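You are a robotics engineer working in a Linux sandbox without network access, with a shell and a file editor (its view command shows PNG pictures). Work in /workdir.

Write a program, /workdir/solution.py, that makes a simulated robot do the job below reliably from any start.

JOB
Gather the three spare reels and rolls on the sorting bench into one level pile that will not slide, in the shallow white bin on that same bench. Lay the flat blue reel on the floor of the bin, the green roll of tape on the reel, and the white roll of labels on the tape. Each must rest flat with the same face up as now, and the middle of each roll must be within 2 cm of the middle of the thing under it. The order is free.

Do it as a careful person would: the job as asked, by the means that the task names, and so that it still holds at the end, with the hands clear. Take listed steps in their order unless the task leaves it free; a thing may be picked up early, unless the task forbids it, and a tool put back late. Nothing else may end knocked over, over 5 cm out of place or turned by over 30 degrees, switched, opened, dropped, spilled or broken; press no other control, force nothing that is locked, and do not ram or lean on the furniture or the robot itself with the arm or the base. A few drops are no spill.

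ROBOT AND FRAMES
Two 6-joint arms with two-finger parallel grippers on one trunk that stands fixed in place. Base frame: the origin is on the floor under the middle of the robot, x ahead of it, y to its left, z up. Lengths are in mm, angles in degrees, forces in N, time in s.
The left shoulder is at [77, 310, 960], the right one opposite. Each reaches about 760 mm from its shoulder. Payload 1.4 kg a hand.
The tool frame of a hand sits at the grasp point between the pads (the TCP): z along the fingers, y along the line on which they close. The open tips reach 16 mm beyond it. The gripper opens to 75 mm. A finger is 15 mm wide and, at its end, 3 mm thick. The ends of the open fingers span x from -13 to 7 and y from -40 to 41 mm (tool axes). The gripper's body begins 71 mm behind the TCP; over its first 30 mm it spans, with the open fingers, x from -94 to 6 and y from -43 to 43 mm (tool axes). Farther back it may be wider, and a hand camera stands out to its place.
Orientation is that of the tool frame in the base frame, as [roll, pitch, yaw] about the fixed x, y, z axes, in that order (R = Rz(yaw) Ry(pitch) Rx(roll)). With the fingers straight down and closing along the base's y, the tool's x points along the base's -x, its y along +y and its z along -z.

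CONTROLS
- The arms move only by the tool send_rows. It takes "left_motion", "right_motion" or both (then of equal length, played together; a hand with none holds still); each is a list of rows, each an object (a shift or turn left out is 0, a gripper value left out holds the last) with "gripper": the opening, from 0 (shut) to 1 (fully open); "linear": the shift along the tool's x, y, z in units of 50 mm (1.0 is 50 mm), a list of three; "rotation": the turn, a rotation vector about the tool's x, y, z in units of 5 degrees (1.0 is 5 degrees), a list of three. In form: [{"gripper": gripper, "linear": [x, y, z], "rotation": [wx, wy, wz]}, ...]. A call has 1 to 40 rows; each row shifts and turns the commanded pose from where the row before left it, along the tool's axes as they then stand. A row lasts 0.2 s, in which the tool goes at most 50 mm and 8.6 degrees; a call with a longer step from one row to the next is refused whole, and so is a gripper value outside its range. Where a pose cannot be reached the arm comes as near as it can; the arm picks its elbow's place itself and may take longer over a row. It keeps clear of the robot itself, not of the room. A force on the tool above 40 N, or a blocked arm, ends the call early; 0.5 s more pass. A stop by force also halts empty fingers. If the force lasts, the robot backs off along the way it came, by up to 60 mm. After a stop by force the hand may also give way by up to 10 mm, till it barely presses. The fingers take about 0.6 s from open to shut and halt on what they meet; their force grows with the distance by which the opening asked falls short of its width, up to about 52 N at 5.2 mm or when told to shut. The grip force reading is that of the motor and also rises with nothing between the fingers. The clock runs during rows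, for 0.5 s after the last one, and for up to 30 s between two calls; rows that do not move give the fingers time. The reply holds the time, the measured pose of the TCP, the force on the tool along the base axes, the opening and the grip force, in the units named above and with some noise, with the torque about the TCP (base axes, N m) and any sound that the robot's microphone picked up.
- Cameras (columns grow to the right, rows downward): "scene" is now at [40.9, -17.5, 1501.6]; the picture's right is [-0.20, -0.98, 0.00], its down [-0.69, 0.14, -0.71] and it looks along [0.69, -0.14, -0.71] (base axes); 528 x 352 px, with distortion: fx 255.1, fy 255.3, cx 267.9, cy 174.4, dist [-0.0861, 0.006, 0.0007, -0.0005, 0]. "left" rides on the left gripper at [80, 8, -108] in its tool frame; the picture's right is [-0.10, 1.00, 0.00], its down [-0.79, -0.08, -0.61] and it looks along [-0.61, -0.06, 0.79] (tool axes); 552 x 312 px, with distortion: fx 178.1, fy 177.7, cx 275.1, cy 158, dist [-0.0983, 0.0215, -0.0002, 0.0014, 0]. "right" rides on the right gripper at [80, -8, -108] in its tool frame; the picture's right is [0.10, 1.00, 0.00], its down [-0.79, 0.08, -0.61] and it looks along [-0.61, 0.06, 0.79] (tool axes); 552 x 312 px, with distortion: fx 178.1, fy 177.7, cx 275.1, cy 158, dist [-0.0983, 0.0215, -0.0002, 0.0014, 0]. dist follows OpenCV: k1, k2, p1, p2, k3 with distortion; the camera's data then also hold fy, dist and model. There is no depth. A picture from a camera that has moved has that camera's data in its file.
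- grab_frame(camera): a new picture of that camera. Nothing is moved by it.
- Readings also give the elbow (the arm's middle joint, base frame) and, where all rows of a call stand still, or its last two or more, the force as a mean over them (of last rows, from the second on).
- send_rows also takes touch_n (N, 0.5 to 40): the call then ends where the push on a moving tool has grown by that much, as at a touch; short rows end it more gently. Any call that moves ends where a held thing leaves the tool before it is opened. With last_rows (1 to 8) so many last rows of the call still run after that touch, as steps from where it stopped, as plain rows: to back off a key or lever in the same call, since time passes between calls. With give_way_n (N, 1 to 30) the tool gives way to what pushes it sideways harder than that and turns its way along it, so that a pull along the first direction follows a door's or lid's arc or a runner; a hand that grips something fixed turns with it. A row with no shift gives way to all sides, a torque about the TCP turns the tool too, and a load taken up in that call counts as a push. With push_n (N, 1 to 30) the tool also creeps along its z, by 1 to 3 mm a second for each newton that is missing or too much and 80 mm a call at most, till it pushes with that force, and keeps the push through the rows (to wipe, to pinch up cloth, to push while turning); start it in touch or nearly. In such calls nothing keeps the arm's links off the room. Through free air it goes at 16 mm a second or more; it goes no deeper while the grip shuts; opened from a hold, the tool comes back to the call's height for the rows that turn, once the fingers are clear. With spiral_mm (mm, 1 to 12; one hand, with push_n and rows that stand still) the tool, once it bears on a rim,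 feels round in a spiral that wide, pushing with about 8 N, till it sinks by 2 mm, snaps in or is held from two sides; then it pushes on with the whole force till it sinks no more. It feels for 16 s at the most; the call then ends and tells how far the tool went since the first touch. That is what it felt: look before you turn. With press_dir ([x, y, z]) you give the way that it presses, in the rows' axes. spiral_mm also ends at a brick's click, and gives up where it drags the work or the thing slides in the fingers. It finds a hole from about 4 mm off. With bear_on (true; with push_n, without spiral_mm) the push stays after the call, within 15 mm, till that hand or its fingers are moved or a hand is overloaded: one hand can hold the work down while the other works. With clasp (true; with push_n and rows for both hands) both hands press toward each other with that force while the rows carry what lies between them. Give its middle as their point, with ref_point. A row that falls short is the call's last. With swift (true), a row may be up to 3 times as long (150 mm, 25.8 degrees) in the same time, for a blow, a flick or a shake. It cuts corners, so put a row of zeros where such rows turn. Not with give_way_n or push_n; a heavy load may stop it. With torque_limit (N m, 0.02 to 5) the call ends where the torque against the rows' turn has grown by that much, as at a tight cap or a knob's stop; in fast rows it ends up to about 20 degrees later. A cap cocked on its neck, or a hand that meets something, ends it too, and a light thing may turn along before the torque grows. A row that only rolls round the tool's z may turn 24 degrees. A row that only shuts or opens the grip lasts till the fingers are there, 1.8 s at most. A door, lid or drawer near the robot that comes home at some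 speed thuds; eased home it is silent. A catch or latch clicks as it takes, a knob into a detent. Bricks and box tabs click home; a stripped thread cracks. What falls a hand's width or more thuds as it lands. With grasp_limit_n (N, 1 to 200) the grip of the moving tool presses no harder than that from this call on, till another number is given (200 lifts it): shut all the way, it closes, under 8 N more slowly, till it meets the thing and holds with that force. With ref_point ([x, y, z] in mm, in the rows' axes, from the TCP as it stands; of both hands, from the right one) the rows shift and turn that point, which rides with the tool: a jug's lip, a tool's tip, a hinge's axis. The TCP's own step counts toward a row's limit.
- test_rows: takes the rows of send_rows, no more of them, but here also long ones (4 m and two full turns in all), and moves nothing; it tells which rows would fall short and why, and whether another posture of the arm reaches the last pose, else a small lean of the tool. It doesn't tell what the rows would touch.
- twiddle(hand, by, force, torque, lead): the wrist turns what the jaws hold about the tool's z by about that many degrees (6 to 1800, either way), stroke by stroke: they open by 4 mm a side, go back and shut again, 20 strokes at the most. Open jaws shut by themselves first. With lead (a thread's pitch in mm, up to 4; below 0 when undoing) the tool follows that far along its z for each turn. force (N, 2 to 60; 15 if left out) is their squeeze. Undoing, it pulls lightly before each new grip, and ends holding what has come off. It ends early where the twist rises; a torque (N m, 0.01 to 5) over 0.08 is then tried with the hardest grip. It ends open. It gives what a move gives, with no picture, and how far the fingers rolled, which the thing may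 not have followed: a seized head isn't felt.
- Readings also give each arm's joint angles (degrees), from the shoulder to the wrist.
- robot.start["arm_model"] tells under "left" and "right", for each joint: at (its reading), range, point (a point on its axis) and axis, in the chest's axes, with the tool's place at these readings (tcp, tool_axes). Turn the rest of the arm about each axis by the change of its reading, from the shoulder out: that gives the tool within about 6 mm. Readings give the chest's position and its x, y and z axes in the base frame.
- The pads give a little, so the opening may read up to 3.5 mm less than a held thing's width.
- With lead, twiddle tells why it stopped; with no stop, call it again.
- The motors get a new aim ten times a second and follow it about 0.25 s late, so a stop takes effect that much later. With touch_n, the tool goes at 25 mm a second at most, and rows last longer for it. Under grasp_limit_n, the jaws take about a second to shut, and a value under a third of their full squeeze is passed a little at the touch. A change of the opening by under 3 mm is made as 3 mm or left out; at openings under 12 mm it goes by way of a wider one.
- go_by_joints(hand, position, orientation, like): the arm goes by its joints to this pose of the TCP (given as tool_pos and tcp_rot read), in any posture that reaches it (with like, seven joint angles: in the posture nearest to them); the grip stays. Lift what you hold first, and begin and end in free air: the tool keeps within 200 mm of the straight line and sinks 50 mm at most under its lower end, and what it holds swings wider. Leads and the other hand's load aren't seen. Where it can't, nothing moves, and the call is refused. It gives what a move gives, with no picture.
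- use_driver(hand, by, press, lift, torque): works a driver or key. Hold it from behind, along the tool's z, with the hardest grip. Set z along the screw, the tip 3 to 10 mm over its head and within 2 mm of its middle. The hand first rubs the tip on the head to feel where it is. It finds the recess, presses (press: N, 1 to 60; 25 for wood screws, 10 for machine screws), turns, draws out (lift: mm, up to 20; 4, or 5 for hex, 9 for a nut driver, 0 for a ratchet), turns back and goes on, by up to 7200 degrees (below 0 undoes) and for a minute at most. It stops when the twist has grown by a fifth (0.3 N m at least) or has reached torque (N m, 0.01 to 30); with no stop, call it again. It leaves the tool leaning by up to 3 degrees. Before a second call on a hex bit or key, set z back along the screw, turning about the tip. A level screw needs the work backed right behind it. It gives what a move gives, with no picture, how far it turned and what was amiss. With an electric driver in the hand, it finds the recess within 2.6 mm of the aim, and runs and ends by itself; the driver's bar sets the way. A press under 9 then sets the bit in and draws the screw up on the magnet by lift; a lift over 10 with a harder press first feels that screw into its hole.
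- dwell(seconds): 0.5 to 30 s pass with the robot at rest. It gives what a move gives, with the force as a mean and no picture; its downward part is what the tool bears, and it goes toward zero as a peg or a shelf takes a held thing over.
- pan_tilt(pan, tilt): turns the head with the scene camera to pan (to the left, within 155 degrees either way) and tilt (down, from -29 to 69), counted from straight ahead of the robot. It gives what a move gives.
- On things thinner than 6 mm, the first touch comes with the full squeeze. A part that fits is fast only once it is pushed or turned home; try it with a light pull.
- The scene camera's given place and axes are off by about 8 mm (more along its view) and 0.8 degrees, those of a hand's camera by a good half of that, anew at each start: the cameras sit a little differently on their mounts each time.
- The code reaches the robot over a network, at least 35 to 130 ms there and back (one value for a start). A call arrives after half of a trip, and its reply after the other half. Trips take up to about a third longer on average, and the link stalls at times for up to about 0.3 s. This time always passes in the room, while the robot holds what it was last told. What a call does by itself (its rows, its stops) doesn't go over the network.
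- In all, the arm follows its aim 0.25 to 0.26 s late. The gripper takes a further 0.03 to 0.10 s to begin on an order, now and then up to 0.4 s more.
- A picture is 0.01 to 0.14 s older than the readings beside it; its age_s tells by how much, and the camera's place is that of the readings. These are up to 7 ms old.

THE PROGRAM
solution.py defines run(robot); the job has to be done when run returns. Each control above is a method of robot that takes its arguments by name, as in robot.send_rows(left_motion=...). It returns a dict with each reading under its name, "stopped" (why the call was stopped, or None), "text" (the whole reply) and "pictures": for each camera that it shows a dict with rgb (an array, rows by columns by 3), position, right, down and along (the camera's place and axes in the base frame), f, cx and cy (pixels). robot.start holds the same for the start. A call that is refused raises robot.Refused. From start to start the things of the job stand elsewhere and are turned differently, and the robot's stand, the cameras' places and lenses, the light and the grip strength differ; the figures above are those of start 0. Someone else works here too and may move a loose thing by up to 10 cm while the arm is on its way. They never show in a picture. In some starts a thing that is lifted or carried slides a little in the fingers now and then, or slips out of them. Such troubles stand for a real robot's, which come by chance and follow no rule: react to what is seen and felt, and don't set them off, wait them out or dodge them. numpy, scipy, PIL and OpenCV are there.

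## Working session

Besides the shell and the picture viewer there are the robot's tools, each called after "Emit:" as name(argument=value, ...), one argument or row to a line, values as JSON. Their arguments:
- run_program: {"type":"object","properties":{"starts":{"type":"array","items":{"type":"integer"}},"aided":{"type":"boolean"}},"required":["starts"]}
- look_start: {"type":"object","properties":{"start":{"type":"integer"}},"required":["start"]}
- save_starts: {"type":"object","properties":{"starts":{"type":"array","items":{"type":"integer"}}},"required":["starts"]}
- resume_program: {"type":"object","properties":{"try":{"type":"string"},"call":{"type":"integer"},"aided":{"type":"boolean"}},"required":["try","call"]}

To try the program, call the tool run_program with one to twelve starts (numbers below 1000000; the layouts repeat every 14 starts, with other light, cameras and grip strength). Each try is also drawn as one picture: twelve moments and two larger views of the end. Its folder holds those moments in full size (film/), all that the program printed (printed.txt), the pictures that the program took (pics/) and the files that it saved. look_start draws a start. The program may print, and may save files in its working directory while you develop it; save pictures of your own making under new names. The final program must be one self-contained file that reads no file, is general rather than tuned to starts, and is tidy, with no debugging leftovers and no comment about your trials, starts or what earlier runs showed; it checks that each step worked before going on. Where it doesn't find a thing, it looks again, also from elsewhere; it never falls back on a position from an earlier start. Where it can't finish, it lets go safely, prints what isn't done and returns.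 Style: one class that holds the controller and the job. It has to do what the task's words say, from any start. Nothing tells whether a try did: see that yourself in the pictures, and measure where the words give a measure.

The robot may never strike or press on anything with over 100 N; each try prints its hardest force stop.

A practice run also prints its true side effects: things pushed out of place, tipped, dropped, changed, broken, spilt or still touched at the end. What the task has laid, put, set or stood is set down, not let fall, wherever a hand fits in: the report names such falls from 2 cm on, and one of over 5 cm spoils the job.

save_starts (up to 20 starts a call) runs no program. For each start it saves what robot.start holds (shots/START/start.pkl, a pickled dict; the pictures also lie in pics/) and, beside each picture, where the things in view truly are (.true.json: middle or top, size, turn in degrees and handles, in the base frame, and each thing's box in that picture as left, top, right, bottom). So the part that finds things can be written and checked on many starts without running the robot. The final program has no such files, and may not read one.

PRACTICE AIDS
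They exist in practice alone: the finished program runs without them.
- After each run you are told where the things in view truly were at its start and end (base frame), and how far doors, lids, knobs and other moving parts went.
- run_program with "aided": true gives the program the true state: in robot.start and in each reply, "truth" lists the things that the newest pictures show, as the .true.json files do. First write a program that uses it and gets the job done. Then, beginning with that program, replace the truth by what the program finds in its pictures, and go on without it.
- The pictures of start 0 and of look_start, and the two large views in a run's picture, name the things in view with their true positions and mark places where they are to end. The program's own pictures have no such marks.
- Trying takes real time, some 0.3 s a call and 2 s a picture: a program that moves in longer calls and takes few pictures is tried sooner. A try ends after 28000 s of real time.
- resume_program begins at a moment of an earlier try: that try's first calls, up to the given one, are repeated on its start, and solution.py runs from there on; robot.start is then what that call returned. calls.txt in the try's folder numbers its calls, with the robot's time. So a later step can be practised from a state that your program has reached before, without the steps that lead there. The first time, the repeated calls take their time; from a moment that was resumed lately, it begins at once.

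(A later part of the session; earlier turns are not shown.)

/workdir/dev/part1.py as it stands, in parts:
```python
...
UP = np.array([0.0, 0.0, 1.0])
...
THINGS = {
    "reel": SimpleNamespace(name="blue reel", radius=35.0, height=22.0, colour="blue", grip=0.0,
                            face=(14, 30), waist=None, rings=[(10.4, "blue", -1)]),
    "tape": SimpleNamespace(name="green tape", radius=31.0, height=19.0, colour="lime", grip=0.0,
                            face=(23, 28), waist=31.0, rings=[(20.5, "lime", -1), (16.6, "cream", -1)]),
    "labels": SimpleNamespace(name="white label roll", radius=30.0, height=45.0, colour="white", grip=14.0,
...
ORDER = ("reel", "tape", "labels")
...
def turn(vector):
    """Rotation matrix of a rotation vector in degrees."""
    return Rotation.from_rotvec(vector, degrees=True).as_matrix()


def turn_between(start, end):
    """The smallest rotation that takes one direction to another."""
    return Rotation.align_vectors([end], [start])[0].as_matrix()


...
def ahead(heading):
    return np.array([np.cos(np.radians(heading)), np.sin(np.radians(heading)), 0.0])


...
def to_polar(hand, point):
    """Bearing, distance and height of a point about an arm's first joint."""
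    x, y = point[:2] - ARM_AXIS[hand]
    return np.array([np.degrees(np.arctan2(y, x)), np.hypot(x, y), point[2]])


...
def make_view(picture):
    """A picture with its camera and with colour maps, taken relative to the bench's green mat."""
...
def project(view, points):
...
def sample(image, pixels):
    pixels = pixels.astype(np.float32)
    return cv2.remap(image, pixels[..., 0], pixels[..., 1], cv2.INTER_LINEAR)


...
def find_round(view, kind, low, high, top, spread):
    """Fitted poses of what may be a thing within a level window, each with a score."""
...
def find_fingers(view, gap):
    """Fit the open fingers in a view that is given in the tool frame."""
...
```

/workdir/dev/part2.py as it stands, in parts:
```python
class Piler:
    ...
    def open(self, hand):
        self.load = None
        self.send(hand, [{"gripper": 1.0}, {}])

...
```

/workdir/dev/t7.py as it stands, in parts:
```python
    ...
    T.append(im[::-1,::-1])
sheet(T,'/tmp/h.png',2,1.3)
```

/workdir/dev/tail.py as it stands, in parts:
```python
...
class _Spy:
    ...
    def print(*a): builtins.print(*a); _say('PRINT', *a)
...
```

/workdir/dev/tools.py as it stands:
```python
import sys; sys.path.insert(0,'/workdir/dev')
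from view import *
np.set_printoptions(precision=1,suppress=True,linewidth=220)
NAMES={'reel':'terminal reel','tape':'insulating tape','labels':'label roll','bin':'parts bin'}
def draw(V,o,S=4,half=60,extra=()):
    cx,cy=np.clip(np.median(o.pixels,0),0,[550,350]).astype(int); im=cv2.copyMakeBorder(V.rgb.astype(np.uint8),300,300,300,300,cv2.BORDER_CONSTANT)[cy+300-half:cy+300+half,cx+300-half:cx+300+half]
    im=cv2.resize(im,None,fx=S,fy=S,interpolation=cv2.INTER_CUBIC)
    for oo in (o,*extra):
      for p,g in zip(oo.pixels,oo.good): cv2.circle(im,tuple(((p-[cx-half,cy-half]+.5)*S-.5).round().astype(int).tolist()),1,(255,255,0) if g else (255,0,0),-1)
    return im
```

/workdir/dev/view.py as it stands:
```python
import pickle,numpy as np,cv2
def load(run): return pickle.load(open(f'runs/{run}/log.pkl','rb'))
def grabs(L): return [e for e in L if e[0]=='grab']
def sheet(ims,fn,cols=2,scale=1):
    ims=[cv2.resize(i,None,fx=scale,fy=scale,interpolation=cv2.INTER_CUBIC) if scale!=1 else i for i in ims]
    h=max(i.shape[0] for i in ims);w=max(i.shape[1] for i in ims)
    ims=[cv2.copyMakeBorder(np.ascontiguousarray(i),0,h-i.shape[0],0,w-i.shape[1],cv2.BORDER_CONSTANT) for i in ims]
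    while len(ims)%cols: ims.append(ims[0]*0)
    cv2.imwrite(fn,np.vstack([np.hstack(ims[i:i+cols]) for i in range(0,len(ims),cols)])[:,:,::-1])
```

```bash
cd /workdir; cat > dev/t9.py <<'E'
from tools import *; from sol import *
import sys
L=load(sys.argv[1])
for g in grabs(L)[:26]:
    h=g[1]
    if h=='scene': continue
    p=g[2]['pictures'][h]; R=Rotation.from_euler('xyz',g[3][h+'_tcp_rot'],degrees=True).as_matrix(); tp=np.array(g[3][h+'_tool_pos'])
    print(g[5],(np.array(p['position'])-tp)@R,'age',p.get('age_s'),g[2].get('taken'),g[3]['time'],np.array(g[3][h+'_joint angles']))
print(g[2]['text']); print({k:v for k,v in p.items() if k!='rgb'})
for e in L:
    if e[0]=='send_rows' and e[2]['time']>94 and e[2]['time']<101.5: print(e[2]['text']); print([np.round(np.array(r.get('linear',0))*50).tolist() for r in list(e[1].values())[0]])
E
python3 dev/t9.py 005_start3
```

```text
2 [  80.8   -8.6 -106.6] age 0.028  17.1 [34.8 48.1  0.  47.3 64.1 90.3 -0.1]
3 [  80.4   -8.6 -107. ] age 0.039  18.5 [33.3 47.   0.  52.1 64.4 87.9 -0.1]
4 [  80.7   -8.4 -107. ] age 0.05  20.1 [33.1 44.7  0.  65.2 51.3 87.9  0.2]
5 [  80.6   -8.5 -107.1] age 0.033  22.6 [32.9 47.3  0.  70.3 44.8 87.4 -0.3]
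6 [  80.5   -8.2 -106.7] age 0.024  26.0 [33.3 54.3  0.  57.3 50.6 88.3 -0.1]
7 [  80.6   -8.7 -106.7] age 0.031  28.1 [33.4 53.2  0.  59.6 48.9 88.2  0.4]
8 [  80.4   -8.6 -106.7] age 0.028  34.0 [11.8 55.8  0.  34.9 70.  91.6 14.6]
9 [  80.2   -8.4 -106.6] age 0.046  51.4 [12.6 50.6  0.  41.7 69.2 92.7 15.7]
10 [  80.2   -8.8 -107.1] age 0.043  53.6 [24.4 21.5  0.  88.6 53.4 89.6  0. ]
11 [  80.3   -8.6 -107.1] age 0.043  55.5 [ 24.9  21.6   0.  101.8  37.5  87.8   0.3]
12 [  80.4   -8.7 -107. ] age 0.037  57.1 [ 24.9  26.1   0.  105.5  30.1  87.6   0.4]
13 [  80.2   -8.8 -106.9] age 0.03  59.4 [24.8 30.7  0.  98.2 33.4 87.5  0.3]
14 [  80.1   -8.8 -107. ] age 0.041  65.1 [12.3 58.8  0.  27.5 75.3 91.5 15. ]
15 [  80.1   -8.6 -106.9] age 0.032  78.9 [12.6 59.   0.  24.6 81.4 93.6 15. ]
16 [  79.8   -8.3 -106.7] age 0.031  81.7 [-18.4   6.    0.  105.1  51.   88.2   0.1]
17 [  79.9   -8.7 -106.7] age 0.029  83.1 [-17.    8.2   0.  102.3  51.   88.4   0. ]
18 [  80.    -8.7 -106.6] age 0.027  86.1 [-16.2  11.7   0.  113.2  37.5  88.4   0.1]
19 [  80.2   -8.3 -106.9] age 0.045  87.2 [-16.6  11.7   0.  113.4  37.3  88.4   0. ]
20 [  80.    -8.5 -106.7] age 0.028  89.7 [-17.   14.5   0.  118.   29.5  88.1  -0.6]
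21 [  80.2   -8.7 -106.6] age 0.031  92.0 [-16.9  19.6   0.  111.5  31.3  88.1  -0.3]
22 [  79.8   -8.3 -106.2] age 0.05  99.0 [12.2 61.1  0.  18.5 84.4 88.5  0. ]
24 [  80.3   -8.3 -106.6] age 0.036  134.3 [-19.6   8.7   0.  100.8  55.7  78.2 -31.7]
25 [  80.5   -8.7 -106.9] age 0.046  136.2 [-21.8  10.9   0.  114.1  36.7  74.  -33. ]
26 [  80.5   -8.7 -107. ] age 0.029  138.8 [-22.6  14.1   0.  119.2  28.8  73.1 -33.5]
taken
{'position': array([ 275.6, -450.1,  916.1]), 'right': array([-0.3,  0.9,  0. ]), 'down': array([0.4, 0.1, 0.9]), 'along': array([ 0.8,  0.3, -0.5]), 'f': 178.1, 'cx': 275.1, 'cy': 158.0, 'fy': 177.7, 'dist': array([-0.1,  0. , -0. ,  0. ,  0. ]), 'model': 'radial', 'age_s': 0.029}
time: 94.2
left_tool_pos: [149.9, 553.2, 1039.1]
left_tcp_rot: [179.8, 19.6, -109.7]
left_contact_force: [1.0, 0.9, 0.6]
left_mean force: [0.51, 0.47, 0.26]
left_moment: [-0.02, 0.01, 0.03]
left_finger_gap: 75.0
left_gripper_force: 0.1
left_joint angles: [-70.4, -7.8, 0.0, 98.1, 70.1, 90.1, -0.1]
left_elbow: [55.1, 285.1, 1222.1]
right_tool_pos: [409.1, -400.1, 850.3]
right_tcp_rot: [177.9, 17.5, 163.2]
right_contact_force: [-0.3, 0.8, 0.8]
right_mean force: [-0.24, 0.28, 0.12]
right_moment: [0.03, 0.0, 0.02]
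right_finger_gap: 59.2
right_gripper_force: 26.4
right_joint angles: [-17.0, 19.6, 0.0, 111.6, 31.3, 87.8, -0.2]
right_elbow: [164.0, -332.0, 1209.0]
right joints allow a turn about the tool's z of: [120.0, -120.0]
chest position: [-0.1, -0.0, 959.9]
chest axes: [[1.0, 0.0, 0.0], [0.0, 1.0, 0.0], [0.0, 0.0, 1.0]]
head pan, tilt: [0.0, 52.0]
[0, 0]
time: 95.4
left_tool_pos: [149.9, 553.2, 1039.1]
left_tcp_rot: [179.8, 19.6, -109.7]
left_contact_force: [0.0, 0.4, -0.1]
left_moment: [0.0, 0.03, 0.02]
left_finger_gap: 75.0
left_gripper_force: 0.1
left_joint angles: [-70.4, -7.8, 0.0, 98.1, 70.1, 90.1, -0.1]
left_elbow: [55.1, 285.1, 1222.1]
right_tool_pos: [404.7, -398.5, 883.5]
right_tcp_rot: [177.9, 15.9, 163.3]
right_contact_force: [1.1, 0.3, -4.1]
right_moment: [0.02, -0.06, 0.01]
right_finger_gap: 59.2
right_gripper_force: 25.5
right_joint angles: [-16.9, 17.1, 0.0, 106.6, 40.4, 87.8, -0.2]
right_elbow: [153.0, -328.1, 1212.0]
right joints allow a turn about the tool's z of: [120.0, -120.0]
chest position: [-0.1, -0.0, 959.9]
chest axes: [[1.0, 0.0, 0.0], [0.0, 1.0, 0.0], [0.0, 0.0, 1.0]]
head pan, tilt: [0.0, 52.0]
[[-6.0, 1.0, -19.0], [-6.0, 1.0, -19.0], [0, 0, 0]]
time: 99.0
left_tool_pos: [149.9, 553.2, 1039.1]
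left_tcp_rot: [179.8, 19.6, -109.7]
left_contact_force: [0.8, -0.1, 0.0]
left_mean force: [0.18, 0.13, 0.31]
left_moment: [0.01, 0.04, 0.02]
left_finger_gap: 75.0
left_gripper_force: 0.1
left_joint angles: [-70.4, -7.8, 0.0, 98.1, 70.1, 90.1, -0.1]
left_elbow: [55.1, 285.1, 1222.1]
right_tool_pos: [552.8, -188.8, 948.0]
right_tcp_rot: [178.5, 16.0, -167.7]
right_contact_force: [5.7, 0.8, -0.7]
right_mean force: [-0.97, -0.37, -1.54]
right_moment: [-0.02, 0.11, 0.0]
right_finger_gap: 59.2
right_gripper_force: 26.3
right_joint angles: [12.2, 61.1, 0.0, 18.5, 84.4, 88.5, 0.0]
right_elbow: [305.0, -247.1, 1088.0]
right joints allow a turn about the tool's z of: [120.0, -120.0]
chest position: [-0.1, -0.0, 959.9]
chest axes: [[1.0, 0.0, 0.0], [0.0, 1.0, 0.0], [0.0, 0.0, 1.0]]
head pan, tilt: [0.0, 52.0]
[[-12.0, 15.0, -2.0], [-12.0, 15.0, -2.0], [-12.0, 16.0, -2.0], [-12.0, 16.0, -2.0], [-12.0, 16.0, -1.0], [-12.0, 17.0, -1.0], [-12.0, 17.0, -1.0], [-12.0, 18.0, -1.0], [-12.0, 18.0, -1.0], [-12.0, 19.0, -1.0], [-12.0, 19.0, -1.0], [-12.0, 20.0, -1.0], [-12.0, 20.0, -1.0], [0.0, 0.0, 0.0], [0, 0, 0]]
time: 100.1
left_tool_pos: [149.9, 553.2, 1039.1]
left_tcp_rot: [179.8, 19.6, -109.7]
left_contact_force: [-0.5, 0.7, 0.1]
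left_moment: [-0.02, 0.02, 0.02]
left_finger_gap: 75.0
left_gripper_force: 0.0
left_joint angles: [-70.4, -7.8, 0.0, 98.1, 70.1, 90.1, -0.1]
left_elbow: [55.1, 285.1, 1222.1]
right_tool_pos: [555.3, -187.8, 957.5]
right_tcp_rot: [178.5, 17.7, -167.8]
right_contact_force: [6.2, 0.4, 0.3]
right_moment: [0.03, 0.07, 0.05]
right_finger_gap: 59.2
right_gripper_force: 26.3
right_joint angles: [12.3, 60.1, 0.0, 18.3, 83.9, 88.5, 0.0]
right_elbow: [302.9, -247.0, 1091.9]
right hand out of reach, approached as far as the arm can: row 1 (row 1: the arm can't take that pose from this posture; short by 6.0 mm and 3.0 degrees)
right joints allow a turn about the tool's z of: [120.0, -120.0]
chest position: [-0.1, -0.0, 959.9]
chest axes: [[1.0, 0.0, 0.0], [0.0, 1.0, 0.0], [0.0, 0.0, 1.0]]
head pan, tilt: [0.0, 52.0]
[[3.0, -6.0, -1.0], [0, 0, 0]]
time: 100.9
left_tool_pos: [149.9, 553.2, 1039.1]
left_tcp_rot: [179.8, 19.6, -109.7]
left_contact_force: [0.6, 0.6, 0.7]
left_moment: [-0.03, 0.01, 0.05]
left_finger_gap: 75.0
left_gripper_force: 0.0
left_joint angles: [-70.4, -7.8, 0.0, 98.1, 70.1, 90.1, -0.1]
left_elbow: [55.1, 285.1, 1222.1]
right_tool_pos: [553.1, -189.3, 953.5]
right_tcp_rot: [178.5, 16.7, -167.8]
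right_contact_force: [-3.8, -1.2, -2.0]
right_moment: [0.04, -0.04, -0.04]
right_finger_gap: 59.2
right_gripper_force: 25.8
right_joint angles: [12.2, 60.4, 0.0, 18.6, 84.3, 88.5, 0.0]
right_elbow: [304.2, -247.0, 1091.1]
right hand out of reach, approached as far as the arm can: row 1 (row 1: the arm can't take that pose from this posture; short by 10.0 mm and 4.0 degrees)
right joints allow a turn about the tool's z of: [120.0, -120.0]
chest position: [-0.1, -0.0, 959.9]
chest axes: [[1.0, 0.0, 0.0], [0.0, 1.0, 0.0], [0.0, 0.0, 1.0]]
head pan, tilt: [0.0, 52.0]
[[8.0, -6.0, 7.0], [0, 0, 0]]
```

```bash
cd /workdir; cat > dev/t10.py <<'E'
from tools import *; from sol import *
rows=[]
for run in ('004_start0','004_start3','004_start5','004_start10'):
    G=grabs(load(run)); mount={}
    for i,g in enumerate(G):
        h=g[1]
        kind=[k for k in ORDER if NAMES[k]==g[5]]
        if not kind: continue
        kind=kind[0]
        R=Rotation.from_euler('xyz',g[3][h+'_tcp_rot'],degrees=True).as_matrix(); p=np.array(g[3][h+'_tool_pos'])
        V=make_view(g[2]['pictures'][h]); o,a=V.origin.copy(),V.axes.copy()
        if h not in mount:
            V.origin=(o-p)@R; V.axes=a@R; mount[h]=-find_fingers(V,75).centre
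        V.origin=o+R@mount[h]; V.axes=a
        tr=np.array(g[4][NAMES[kind]]['centre']);tr[2]=820+THINGS[kind].height
        F=find_round(V,kind,tr[:2]-50,tr[:2]+50,tr[2],[15,15,12,5,5,.1])
        if not F: continue
        f=max(F,key=lambda f:f.quality)
        if f.quality<.6: continue
        c=p+turn_between(f.axes[:,2],UP)@(f.centre-p); Z=turn(-to_polar(h,tr)[0]*UP)
        print(run[9:],i,h[0],kind[0],'err',Z@(tr-c),'n',(Z@np.degrees(f.axes[:,2]))[:2],'q',np.array(g[3][h+'_joint angles'])[[1,3,4]],'z',p[2])
E
python3 dev/t10.py
```

```text
0 4 l r err [-2.3 -2.4  5.9] n [4.5 0.8] q [44.3 41.8 71.7] z 986.4
0 5 l r err [-1.  -1.7  6.4] n [4.  0.8] q [49.4 43.7 64.9] z 939.0
0 6 l r err [-1.2 -3.1  6.5] n [4.  0.8] q [49.2 45.4 63.1] z 933.6
0 7 l r err [-1.2 -1.1  6.1] n [4.1 0.5] q [49.6 44.6 64.4] z 933.5
0 8 l r err [-0.3 -4.1  6.6] n [4.  0.3] q [49.2 45.3 63.6] z 934.0
0 9 l r err [-1.4 -2.5  6. ] n [4.1 0.4] q [49.5 44.  64.7] z 936.5
0 10 l r err [-1.3 -4.2  6.5] n [3.9 0.7] q [48.1 55.3 55.2] z 898.4
0 11 l r err [-0.7 -3.5  7.6] n [3.7 0.6] q [47.8 59.  49.9] z 885.7
0 12 l r err [-0.8 -3.9  6.8] n [3.6 1. ] q [48.  56.6 54.2] z 893.2
0 14 r t err [0.5 9.3 5.9] n [2.8 0.2] q [20.9 79.  60. ] z 982.5
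0 15 r t err [1.1 7.2 4.1] n [2.5 0.5] q [25.4 83.5 51.1] z 935.1
0 16 r t err [1.4 4.8 4.7] n [2.4 1.2] q [25.5 84.  50.4] z 932.5
0 17 r t err [2.2 6.1 4.4] n [1.6 1.7] q [25.7 83.8 50.6] z 931.6
0 18 r t err [2.  6.7 3.9] n [2.4 0.6] q [25.8 83.7 50.7] z 931.2
0 19 r t err [1.6 4.9 3.4] n [2.5 1. ] q [25.7 83.8 50.6] z 931.5
0 20 r t err [0.9 4.3 4.6] n [2.3 1.4] q [26.4 88.1 45. ] z 909.0
0 21 r t err [0.2 5.2 3.5] n [3.1 0.4] q [28.1 94.  37.7] z 872.5
0 22 r t err [-0.1  5.3  4. ] n [2.4 1.2] q [28.1 90.7 42.5] z 885.7
0 24 r l err [ 5.8  1.7 21.3] n [5.7 1.4] q [49.2 29.  79.2] z 1002.5
0 25 r l err [-1.7  2.1  7. ] n [3.2 1.2] q [49.1 38.2 67.7] z 968.4
0 26 r l err [-1.8 -1.6  7. ] n [3.1 1.8] q [49.  39.9 66.8] z 960.8
0 27 r l err [-1.6  1.1  6.6] n [3.1 1.5] q [49.  40.9 66.5] z 956.5
0 28 r l err [-1.1 -0.3  7. ] n [3.  1.3] q [49.5 38.9 67.5] z 960.5
0 29 r l err [-0.9 -0.8  6.7] n [2.9 1.5] q [49.4 39.3 67.3] z 960.2
0 30 r l err [-2.2 -1.9  4.6] n [2.5 1. ] q [47.6 52.4 57.1] z 916.4
0 31 r l err [-2.2 -1.2  6.6] n [2.7 1.5] q [47.  56.9 52.3] z 901.3
0 32 r l err [-1.8 -1.2  6.3] n [2.8 1.5] q [46.6 53.8 55.8] z 918.9
3 4 r r err [5.  9.5 5.3] n [ 2.  -2.3] q [42.  46.4 71.7] z 981.7
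3 5 r r err [5.2 8.8 5.3] n [ 1.8 -2. ] q [45.6 49.9 64. ] z 940.9
3 6 r r err [5.4 5.9 5.2] n [ 1.9 -1.8] q [45.9 50.9 63.7] z 933.4
3 7 r r err [4.7 8.  5. ] n [ 1.9 -1.6] q [46.3 49.8 64. ] z 935.1
3 8 r r err [3.6 7.9 4.8] n [ 1.7 -2.4] q [46.4 49.7 64. ] z 934.4
3 9 r r err [4.8 6.3 4.2] n [ 1.8 -2. ] q [46.2 49.9 64.4] z 935.0
3 10 r r err [14.3 16.   4.5] n [ 1.4 -2.1] q [45.5 59.7 55.3] z 897.9
3 11 r r err [1.4 8.1 2.9] n [ 2.2 -2.4] q [45.1 64.  50.3] z 882.4
3 12 r r err [2.4 8.4 3.2] n [ 2.3 -2.8] q [45.2 59.9 54.9] z 899.0
3 14 r t err [5.8 7.2 6. ] n [ 1.6 -2.1] q [15.4 86.  58.1] z 984.7
3 15 r t err [4.9 6.3 5.1] n [ 1.7 -1.8] q [20.5 90.8 48.5] z 933.7
3 16 r t err [5.2 4.6 4.3] n [ 2.1 -1.6] q [20.3 92.  48.3] z 928.9
3 17 r t err [4.9 6.3 4.5] n [ 1.7 -1.9] q [20.4 91.6 48.6] z 929.5
3 18 r t err [3.8 5.4 4.2] n [ 1.7 -2. ] q [20.5 91.1 48.9] z 931.4
3 19 r t err [4.4 3.  4.3] n [ 1.9 -1.2] q [19.9 91.2 48.8] z 934.7
3 20 r t err [4.2 4.5 5.1] n [ 1.7 -2.2] q [20.1 96.2 41.8] z 913.4
3 21 r t err [3.8 4.7 4.6] n [ 2.1 -2.3] q [ 23.6 100.8  35.9] z 872.2
3 22 r t err [3.9 4.6 3.9] n [ 1.8 -2. ] q [23.1 97.7 41.1] z 887.2
3 24 r l err [-1.8 -2.6  6.4] n [ 2.5 -1.7] q [ 2.7 94.8 61.9] z 1010.7
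3 25 r l err [-1.  -3.   5.9] n [ 2.2 -1.6] q [  6.8 101.1  51.6] z 963.9
3 26 r l err [-1.4 -3.2  6.3] n [ 2.8 -1.1] q [  7.  101.7  51.4] z 959.4
3 27 r l err [-0.4 -1.   6.1] n [ 2.2 -1.5] q [  7.2 101.6  51.4] z 958.6
3 28 r l err [-2.1 -2.2  5.7] n [ 2.1 -1.7] q [  7.2 101.7  51.2] z 958.6
3 29 r l err [-1.6 -3.6  5.5] n [ 2.4 -1.5] q [  7.1 101.7  51.6] z 958.4
3 30 r l err [-1.6 -3.3  6.3] n [ 2.2 -1.7] q [  7.4 107.7  43.7] z 932.3
3 31 r l err [-1.9 -2.9  5.9] n [ 2.4 -1.8] q [ 10.  112.9  37.5] z 896.1
3 32 r l err [-1.4 -2.7  4.9] n [ 2.3 -1.7] q [  9.7 108.6  43.3] z 915.2
5 4 l r err [-3.  -3.9  3.8] n [ 3.2 -1.8] q [46.8 37.8 71.4] z 985.8
5 5 l r err [-1.7 -3.3  5.3] n [ 2.7 -1.8] q [52.2 39.4 63.7] z 938.2
5 6 l r err [-1.3 -1.4  5.4] n [ 2.9 -1.6] q [52.3 40.3 63.7] z 932.1
5 7 l r err [-1.3 -2.   5. ] n [ 2.5 -1.6] q [52.2 40.3 63.9] z 933.2
5 8 l r err [-1.2 -3.3  4.7] n [ 2.2 -1.5] q [52.1 40.5 63.6] z 933.3
5 9 l r err [-1.6 -3.5  4.8] n [ 2.6 -1.5] q [52.2 40.5 64. ] z 932.3
5 10 l r err [-1.8 -3.5  5.1] n [ 2.  -1.6] q [49.5 52.  54.4] z 904.8
5 11 l r err [-1.3 -3.5  5.8] n [ 2.2 -1.6] q [49.2 56.6 48.8] z 887.0
5 12 l r err [-1.4 -3.2  5.5] n [ 2.2 -1.8] q [49.7 52.9 53.5] z 898.3
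5 14 l t err [-0.4  0.6  5.4] n [ 3. -3.] q [  0.  104.5  55.5] z 980.0
5 15 l t err [ 1.  -1.4  5.6] n [ 2.3 -2.2] q [  5.2 109.7  45. ] z 933.5
5 16 l t err [ 1.5 -2.   5.1] n [ 2.4 -1.4] q [  5.2 109.8  45. ] z 932.7
5 17 l t err [0.6 0.6 5. ] n [ 2.5 -2.2] q [  5.3 109.7  45.2] z 932.9
5 18 l t err [1.  0.1 5.4] n [ 2.1 -2.4] q [  5.3 109.7  45.2] z 932.5
5 19 l t err [ 0.5 -1.7  4.9] n [ 2.6 -2. ] q [  5.2 109.8  45.2] z 932.5
5 20 l t err [ 0.6 -2.   5.3] n [ 2.2 -1.8] q [  6.5 115.   38.2] z 904.7
5 21 l t err [-0.3 -1.9  4.8] n [ 2.4 -2.5] q [  9.2 119.6  31. ] z 873.1
5 22 l t err [-0.  -1.8  3.9] n [ 2.2 -2.5] q [  8.1 116.7  36.4] z 889.0
5 24 r l err [ 0.4 -0.2  1.9] n [1.2 0.2] q [-11.9 108.5  62.9] z 1009.5
5 25 r l err [0.4 1.1 1.8] n [ 0.9 -0.5] q [ -7.6 116.1  51.2] z 960.4
5 26 r l err [ 0.6 -0.4  1.6] n [ 0.9 -0.1] q [ -7.1 116.2  51.3] z 957.4
5 27 r l err [-0.6  1.7  1.4] n [ 1.3 -0.3] q [ -7.1 116.1  51.3] z 957.5
5 28 r l err [-0.8  1.1  1.2] n [ 1.3 -0.5] q [ -7.1 116.   51.3] z 958.2
5 29 r l err [ 0.1 -0.5  1.4] n [ 1.  -0.2] q [ -7.1 115.4  51.7] z 961.1
5 30 r l err [-1.  -0.1  1.9] n [ 1.3 -0.3] q [ -7.  122.2  44. ] z 932.2
5 31 r l err [-1.2 -0.8  1.6] n [ 1.2 -0.2] q [ -4.7 127.5  37.2] z 900.0
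5 32 r l err [-0.9 -0.2  1.2] n [ 1.2 -0.3] q [ -5.3 124.1  42.5] z 915.7
10 4 l r err [-3.4  1.2 -4.2] n [-4.  -0.2] q [14.9 86.1 58.5] z 986.8
10 5 l r err [-2.9  1.4 -5. ] n [-3.8 -0.1] q [19.7 90.9 49.2] z 937.8
10 6 l r err [-3.2  1.1 -4.2] n [-4.2 -0.2] q [20.4 91.  49.2] z 933.2
10 7 l r err [-2.6  2.4 -4.5] n [-4.4  0.2] q [20.3 90.9 49.2] z 933.8
10 8 l r err [-2.5  4.2 -5.4] n [-4.  0.] q [20.3 90.8 49.2] z 934.3
10 9 l r err [-2.5  1.5 -5.6] n [-4.3 -0.2] q [20.3 90.8 49.3] z 934.5
10 10 l r err [-2.2  1.9 -4.9] n [-4.6 -0. ] q [20.4 96.  42.2] z 912.1
10 11 l r err [-2.9  1.9 -4.1] n [-4.6 -0. ] q [ 22.6 100.9  36.2] z 877.8
10 12 l r err [-2.6  1.5 -4.5] n [-4.6  0. ] q [22.5 97.5 41.3] z 891.8
10 14 l t err [-0.4  0.6 -5.1] n [-4.7  0.3] q [-11.4 113.9  56.7] z 984.0
10 15 l t err [-1.1  2.5 -5.4] n [-4.6 -0.3] q [ -5.4 120.1  45.1] z 934.4
10 16 l t err [-1.   1.2 -4.3] n [-5.2 -0.1] q [ -4.9 120.1  45.1] z 931.8
10 17 l t err [-0.6  3.6 -5.5] n [-5.1  0.1] q [ -4.9 120.1  45.3] z 931.8
10 18 l t err [-0.6  3.7 -5.8] n [-5.1  0.7] q [ -4.9 120.   45.3] z 932.2
10 19 l t err [-1.   1.8 -6.2] n [-4.7  0.2] q [ -5.2 120.   45.4] z 933.5
10 20 l t err [-1.7  1.7 -5.3] n [-4.6  0.3] q [ -3.5 125.3  37.4] z 905.2
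10 21 l t err [-2.1  3.1 -5.5] n [-4.4 -0.2] q [ -1.1 130.6  30.4] z 873.2
10 22 l t err [-1.7  3.4 -5.8] n [-4.8 -0.1] q [ -2.2 127.1  36.1] z 891.3
10 24 r l err [-1.  -1.8 -2.2] n [-2.9  0.5] q [25.6 67.  67.4] z 1006.2
10 25 r l err [-0.7 -1.8 -2.5] n [-3.2  0. ] q [29.6 71.1 58.8] z 962.7
10 26 r l err [-1.1 -2.7 -3. ] n [-3.1  0.3] q [30.  71.2 59. ] z 959.6
10 27 r l err [-1.4 -0.3 -2.5] n [-2.8  0.3] q [29.9 71.6 58.8] z 957.5
10 28 r l err [-0.8 -1.4 -2.6] n [-3.   0.4] q [29.9 71.7 58.9] z 957.0
10 29 r l err [-1.  -1.8 -3.1] n [-3.   0.2] q [29.9 71.5 58.9] z 957.8
10 30 r l err [-1.5 -2.5 -3.5] n [-2.9  0.1] q [30.  78.3 51.2] z 928.0
10 31 r l err [-1.9 -2.9 -2.9] n [-3.   0.3] q [30.2 83.4 45.9] z 904.1
10 32 r l err [-1.8 -3.2 -3.3] n [-3.2  0.4] q [30.2 80.5 50.2] z 916.5
```

```bash
cd /workdir; cat > dev/show.py <<'E'
"""show.py run pic[,pic..] [scale] : pictures with their best fits"""
from tools import *
import sys
T=[]
for spec in sys.argv[1:]:
    run,ids=spec.split(':'); L=load(run)
    for i in map(int,ids.split(',')):
        g=[e for e in grabs(L) if e[5]==i][0]; im=g[2]['pictures'][g[1]]['rgb']; S=2
        im=cv2.resize(im,None,fx=S,fy=S,interpolation=cv2.INTER_CUBIC)
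        F=[e for e in L if e[0]=='fit' and e[1]==i]; best={}
        for e in F:
            k=str(e[2])
            if k not in best or e[3].quality>=best[k].quality: best[k]=e[3]
        for k,o in best.items():
            for p,ok in zip(o.pixels,o.good): cv2.circle(im,tuple(((p+.5)*S-.5).round().astype(int).tolist()),1,(255,255,0) if ok else (255,0,0),-1)
        im=np.ascontiguousarray(im[:480,190:910] if g[1]!='scene' else im[100:580,170:890])
        cv2.putText(im,f'{run} {i} '+' '.join('%s %.2f'%(k,o.quality) for k,o in best.items()),(4,470),0,.5,(255,255,255),1)
        T.append(im)
sheet(T,'/tmp/h.png',2 if len(T)<=4 else 3)
E
python3 dev/show.py 005_start5:5 005_start3:5,12,14,22,24
```

```text
(no output)
```

View /tmp/h.png

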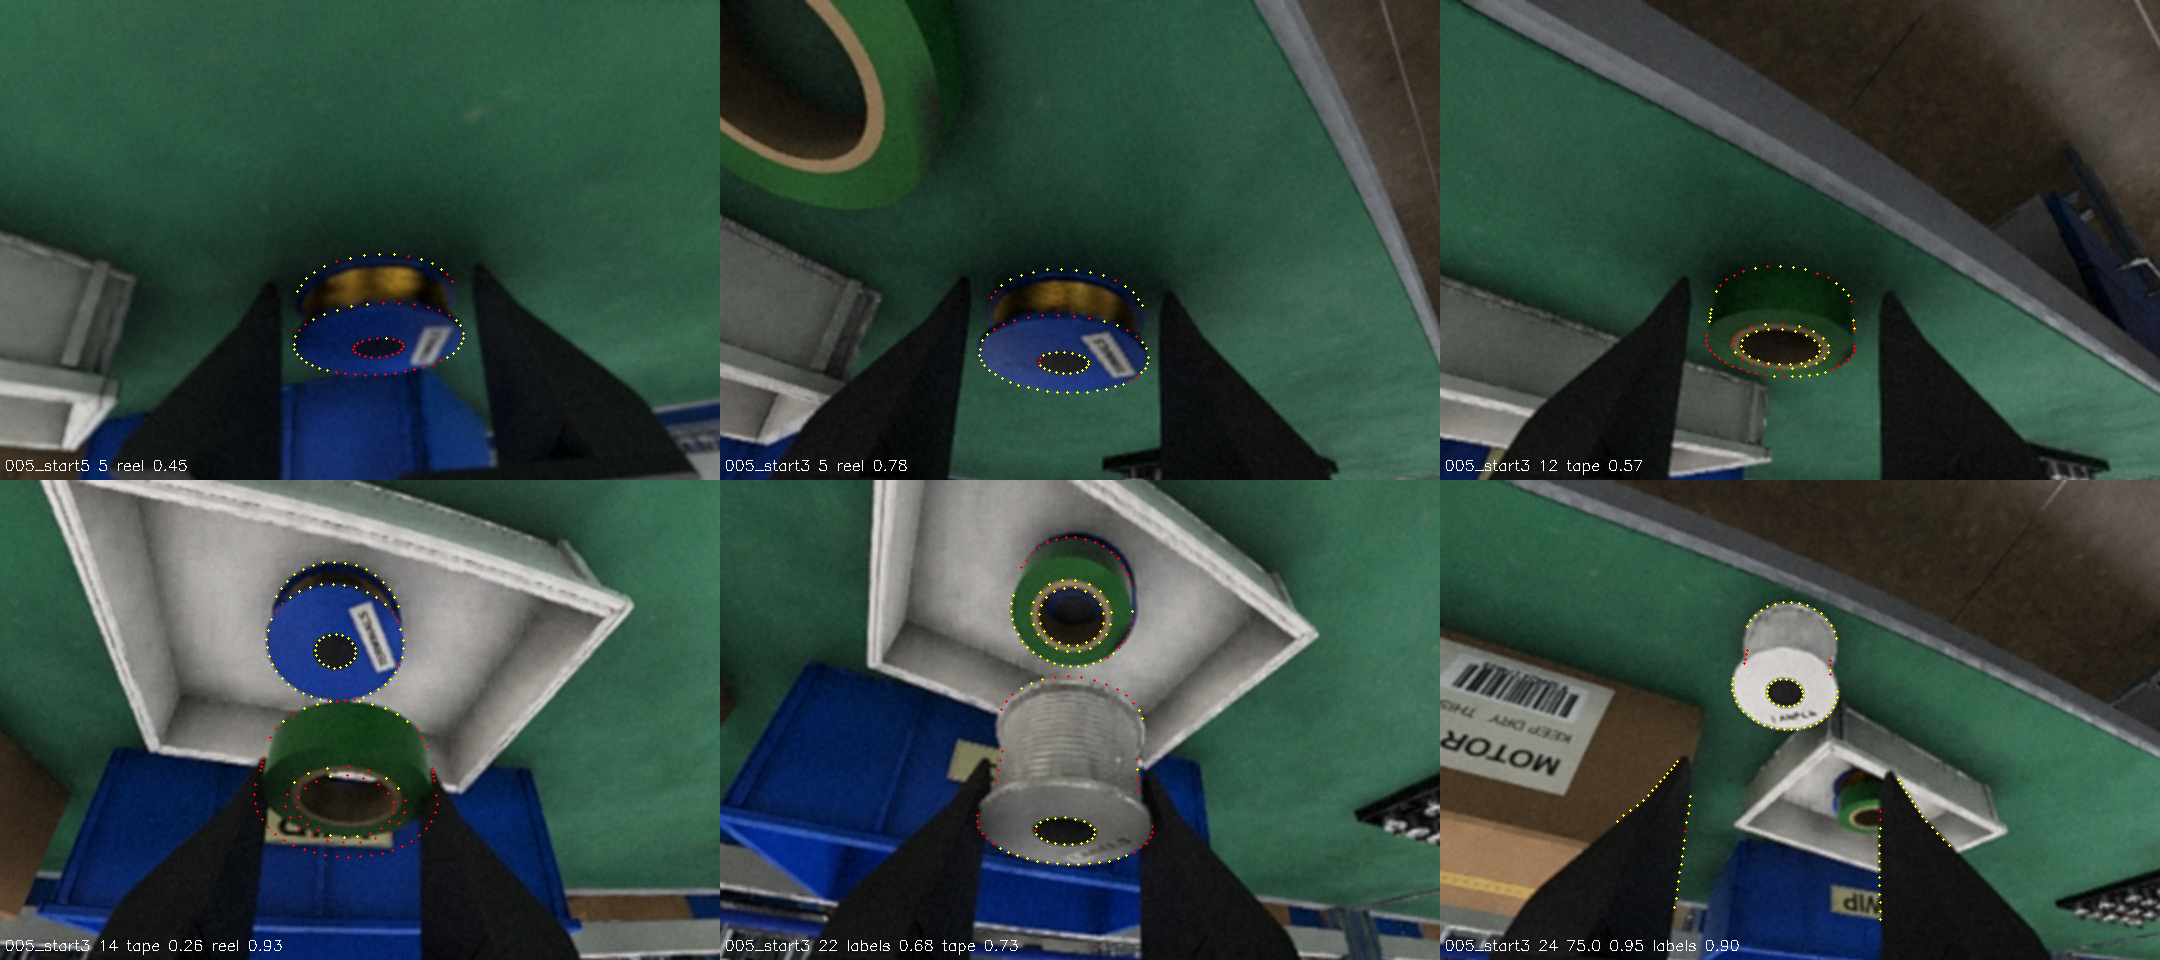

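```bash
cd /workdir; cat > dev/t11.py <<'E'
from tools import *; from sol import *
import matplotlib; matplotlib.use('Agg'); import matplotlib.pyplot as plt
def tones(rgb):
    soft=cv2.GaussianBlur(rgb.astype(np.float32),(0,0),.8); log=np.log(soft+10)
    t=np.dstack([log[...,0]-log[...,1],log[...,2]-log[...,1],log[...,1]]); red,blue,_=np.moveaxis(t,-1,0)
    mat=(red<-.35)&(-.6<blue)&(blue<-.08)&(blue>red+.1)
    m=np.median(t[mat],0); return t-m,m,mat.sum()
D={}
for run in ('005_start3','005_start5'):
    L=load(run); G={g[5]:g for g in grabs(L)}
    seen=set()
    for e in L:
        if e[0]=='fit' and e[2] in ORDER and e[3].quality>.44 and (e[1],e[2]) not in seen and G[e[1]][1]!='scene' and e[1]<30:
            seen.add((e[1],e[2])); g=G[e[1]]; V=make_view(g[2]['pictures'][g[1]]); V.origin=e[4]['origin'];V.axes=e[4]['axes']; T,m,n=tones(V.rgb); o=e[3]; t=THINGS[e[2]]
            eye=(V.origin-o.centre)@o.axes; f=np.degrees(np.arctan2(eye[1],eye[0]))
            def ring(r,z,a): return sample(T,project(V,o.centre+np.array([r*ahead(f+x)+z*UP for x in a])@o.axes.T)[None])[0]
            al=range(0,360,12); nr=range(-60,61,8)
            parts={'top':ring((t.face[0]+t.face[1])/2+1,0,al),'side':ring(t.waist or 30,-t.height/2,nr),'hub':ring(5,0,al),'matnear':ring(t.radius+5,-t.height,nr)}
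            if e[2]=='tape': parts['core']=ring(18.5,0,al)
            for k,v in parts.items(): D.setdefault(e[2]+' '+k if k!='matnear' else k,[]).append(v)
fig,ax=plt.subplots(1,2,figsize=(18,9))
for k,v in D.items():
    v=np.vstack(v); ax[0].plot(v[:,0],v[:,1],'.',ms=3,label=k); ax[1].plot(v[:,0]-v[:,1],v[:,2],'.',ms=3)
ax[0].legend(markerscale=5); ax[0].grid();ax[1].grid(); ax[0].set_xlabel('red');ax[0].set_ylabel('blue'); plt.tight_layout(); plt.savefig('/tmp/h.png',dpi=90)
E
python3 dev/t11.py
```

```text
Traceback (most recent call last):
  File "/workdir/dev/t11.py", line 2, in <module>
    import matplotlib; matplotlib.use('Agg'); import matplotlib.pyplot as plt
    ^^^^^^^^^^^^^^^^^
ModuleNotFoundError: No module named 'matplotlib'
```

```bash
cd /workdir; python3 - <<'E'
s=open('dev/t11.py').read()
s=s.replace("import matplotlib; matplotlib.use('Agg'); import matplotlib.pyplot as plt\n","")
s=s[:s.index('fig,ax')]+'''
for k,v in D.items():
    v=np.vstack(v); P=lambda x:np.round(np.percentile(x,[3,25,50,75,97])*100).astype(int)
    print('%-12s'%k,'red',P(v[:,0]),'blue',P(v[:,1]),'r-b',P(v[:,0]-v[:,1]),'mean',P((v[:,0]+v[:,1])/2),'light',P(v[:,2]))
'''
open('dev/t11.py','w').write(s)
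E
python3 dev/t11.py
```

```text
reel top     red [-29 -18  -8  45  58] blue [ 19  57 102 110 114] r-b [-142 -128 -110  -12   35] mean [37 43 46 48 54] light [-98 -54 -32   0  59]
reel side    red [ 2 55 75 83 86] blue [-76 -65 -20  56  99] r-b [-93   0  94 146 160] mean [ 2  8 27 49 59] light [-164  -58  -30    9   48]
reel hub     red [35 45 52 54 57] blue [24 29 39 58 71] r-b [-36 -17  15  24  29] mean [38 41 46 50 55] light [-159 -128 -106  -97  -77]
matnear      red [-6  0  5 13 54] blue [-3  0  2  5 22] r-b [-6  0  3  8 33] mean [-4  0  3  9 38] light [-88 -57 -44 -35  28]
tape top     red [-18 -12  -6   3  13] blue [-39 -35 -32 -23 -15] r-b [20 23 25 26 30] mean [-29 -23 -19 -10  -1] light [-53 -30 -18  -6   4]
tape side    red [-41 -35 -30  25  38] blue [-57 -50 -40  -6  11] r-b [ 3 12 17 29 33] mean [-49 -42 -34  10  25] light [-103  -70  -64  -55    0]
tape hub     red [23 56 64 68 71] blue [-2  1  4  8 27] r-b [16 39 62 66 70] mean [14 32 35 37 44] light [-175 -137 -117 -106  -92]
tape core    red [56 61 62 64 68] blue [-7 -4 -3 -2  1] r-b [61 64 65 67 70] mean [25 28 30 31 33] light [-21  -6   7  15  29]
labels top   red [52 55 56 58 59] blue [20 21 22 23 24] r-b [30 32 34 35 37] mean [36 39 39 40 41] light [-4 37 51 67 77]
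labels side  red [50 53 54 56 58] blue [17 19 21 22 23] r-b [29 33 34 35 37] mean [34 36 38 39 40] light [-12  22  30  39  50]
labels hub   red [49 52 55 57 59] blue [22 24 26 29 34] r-b [17 25 30 32 35] mean [36 40 41 42 43] light [-126  -85  -75  -71  -53]
```

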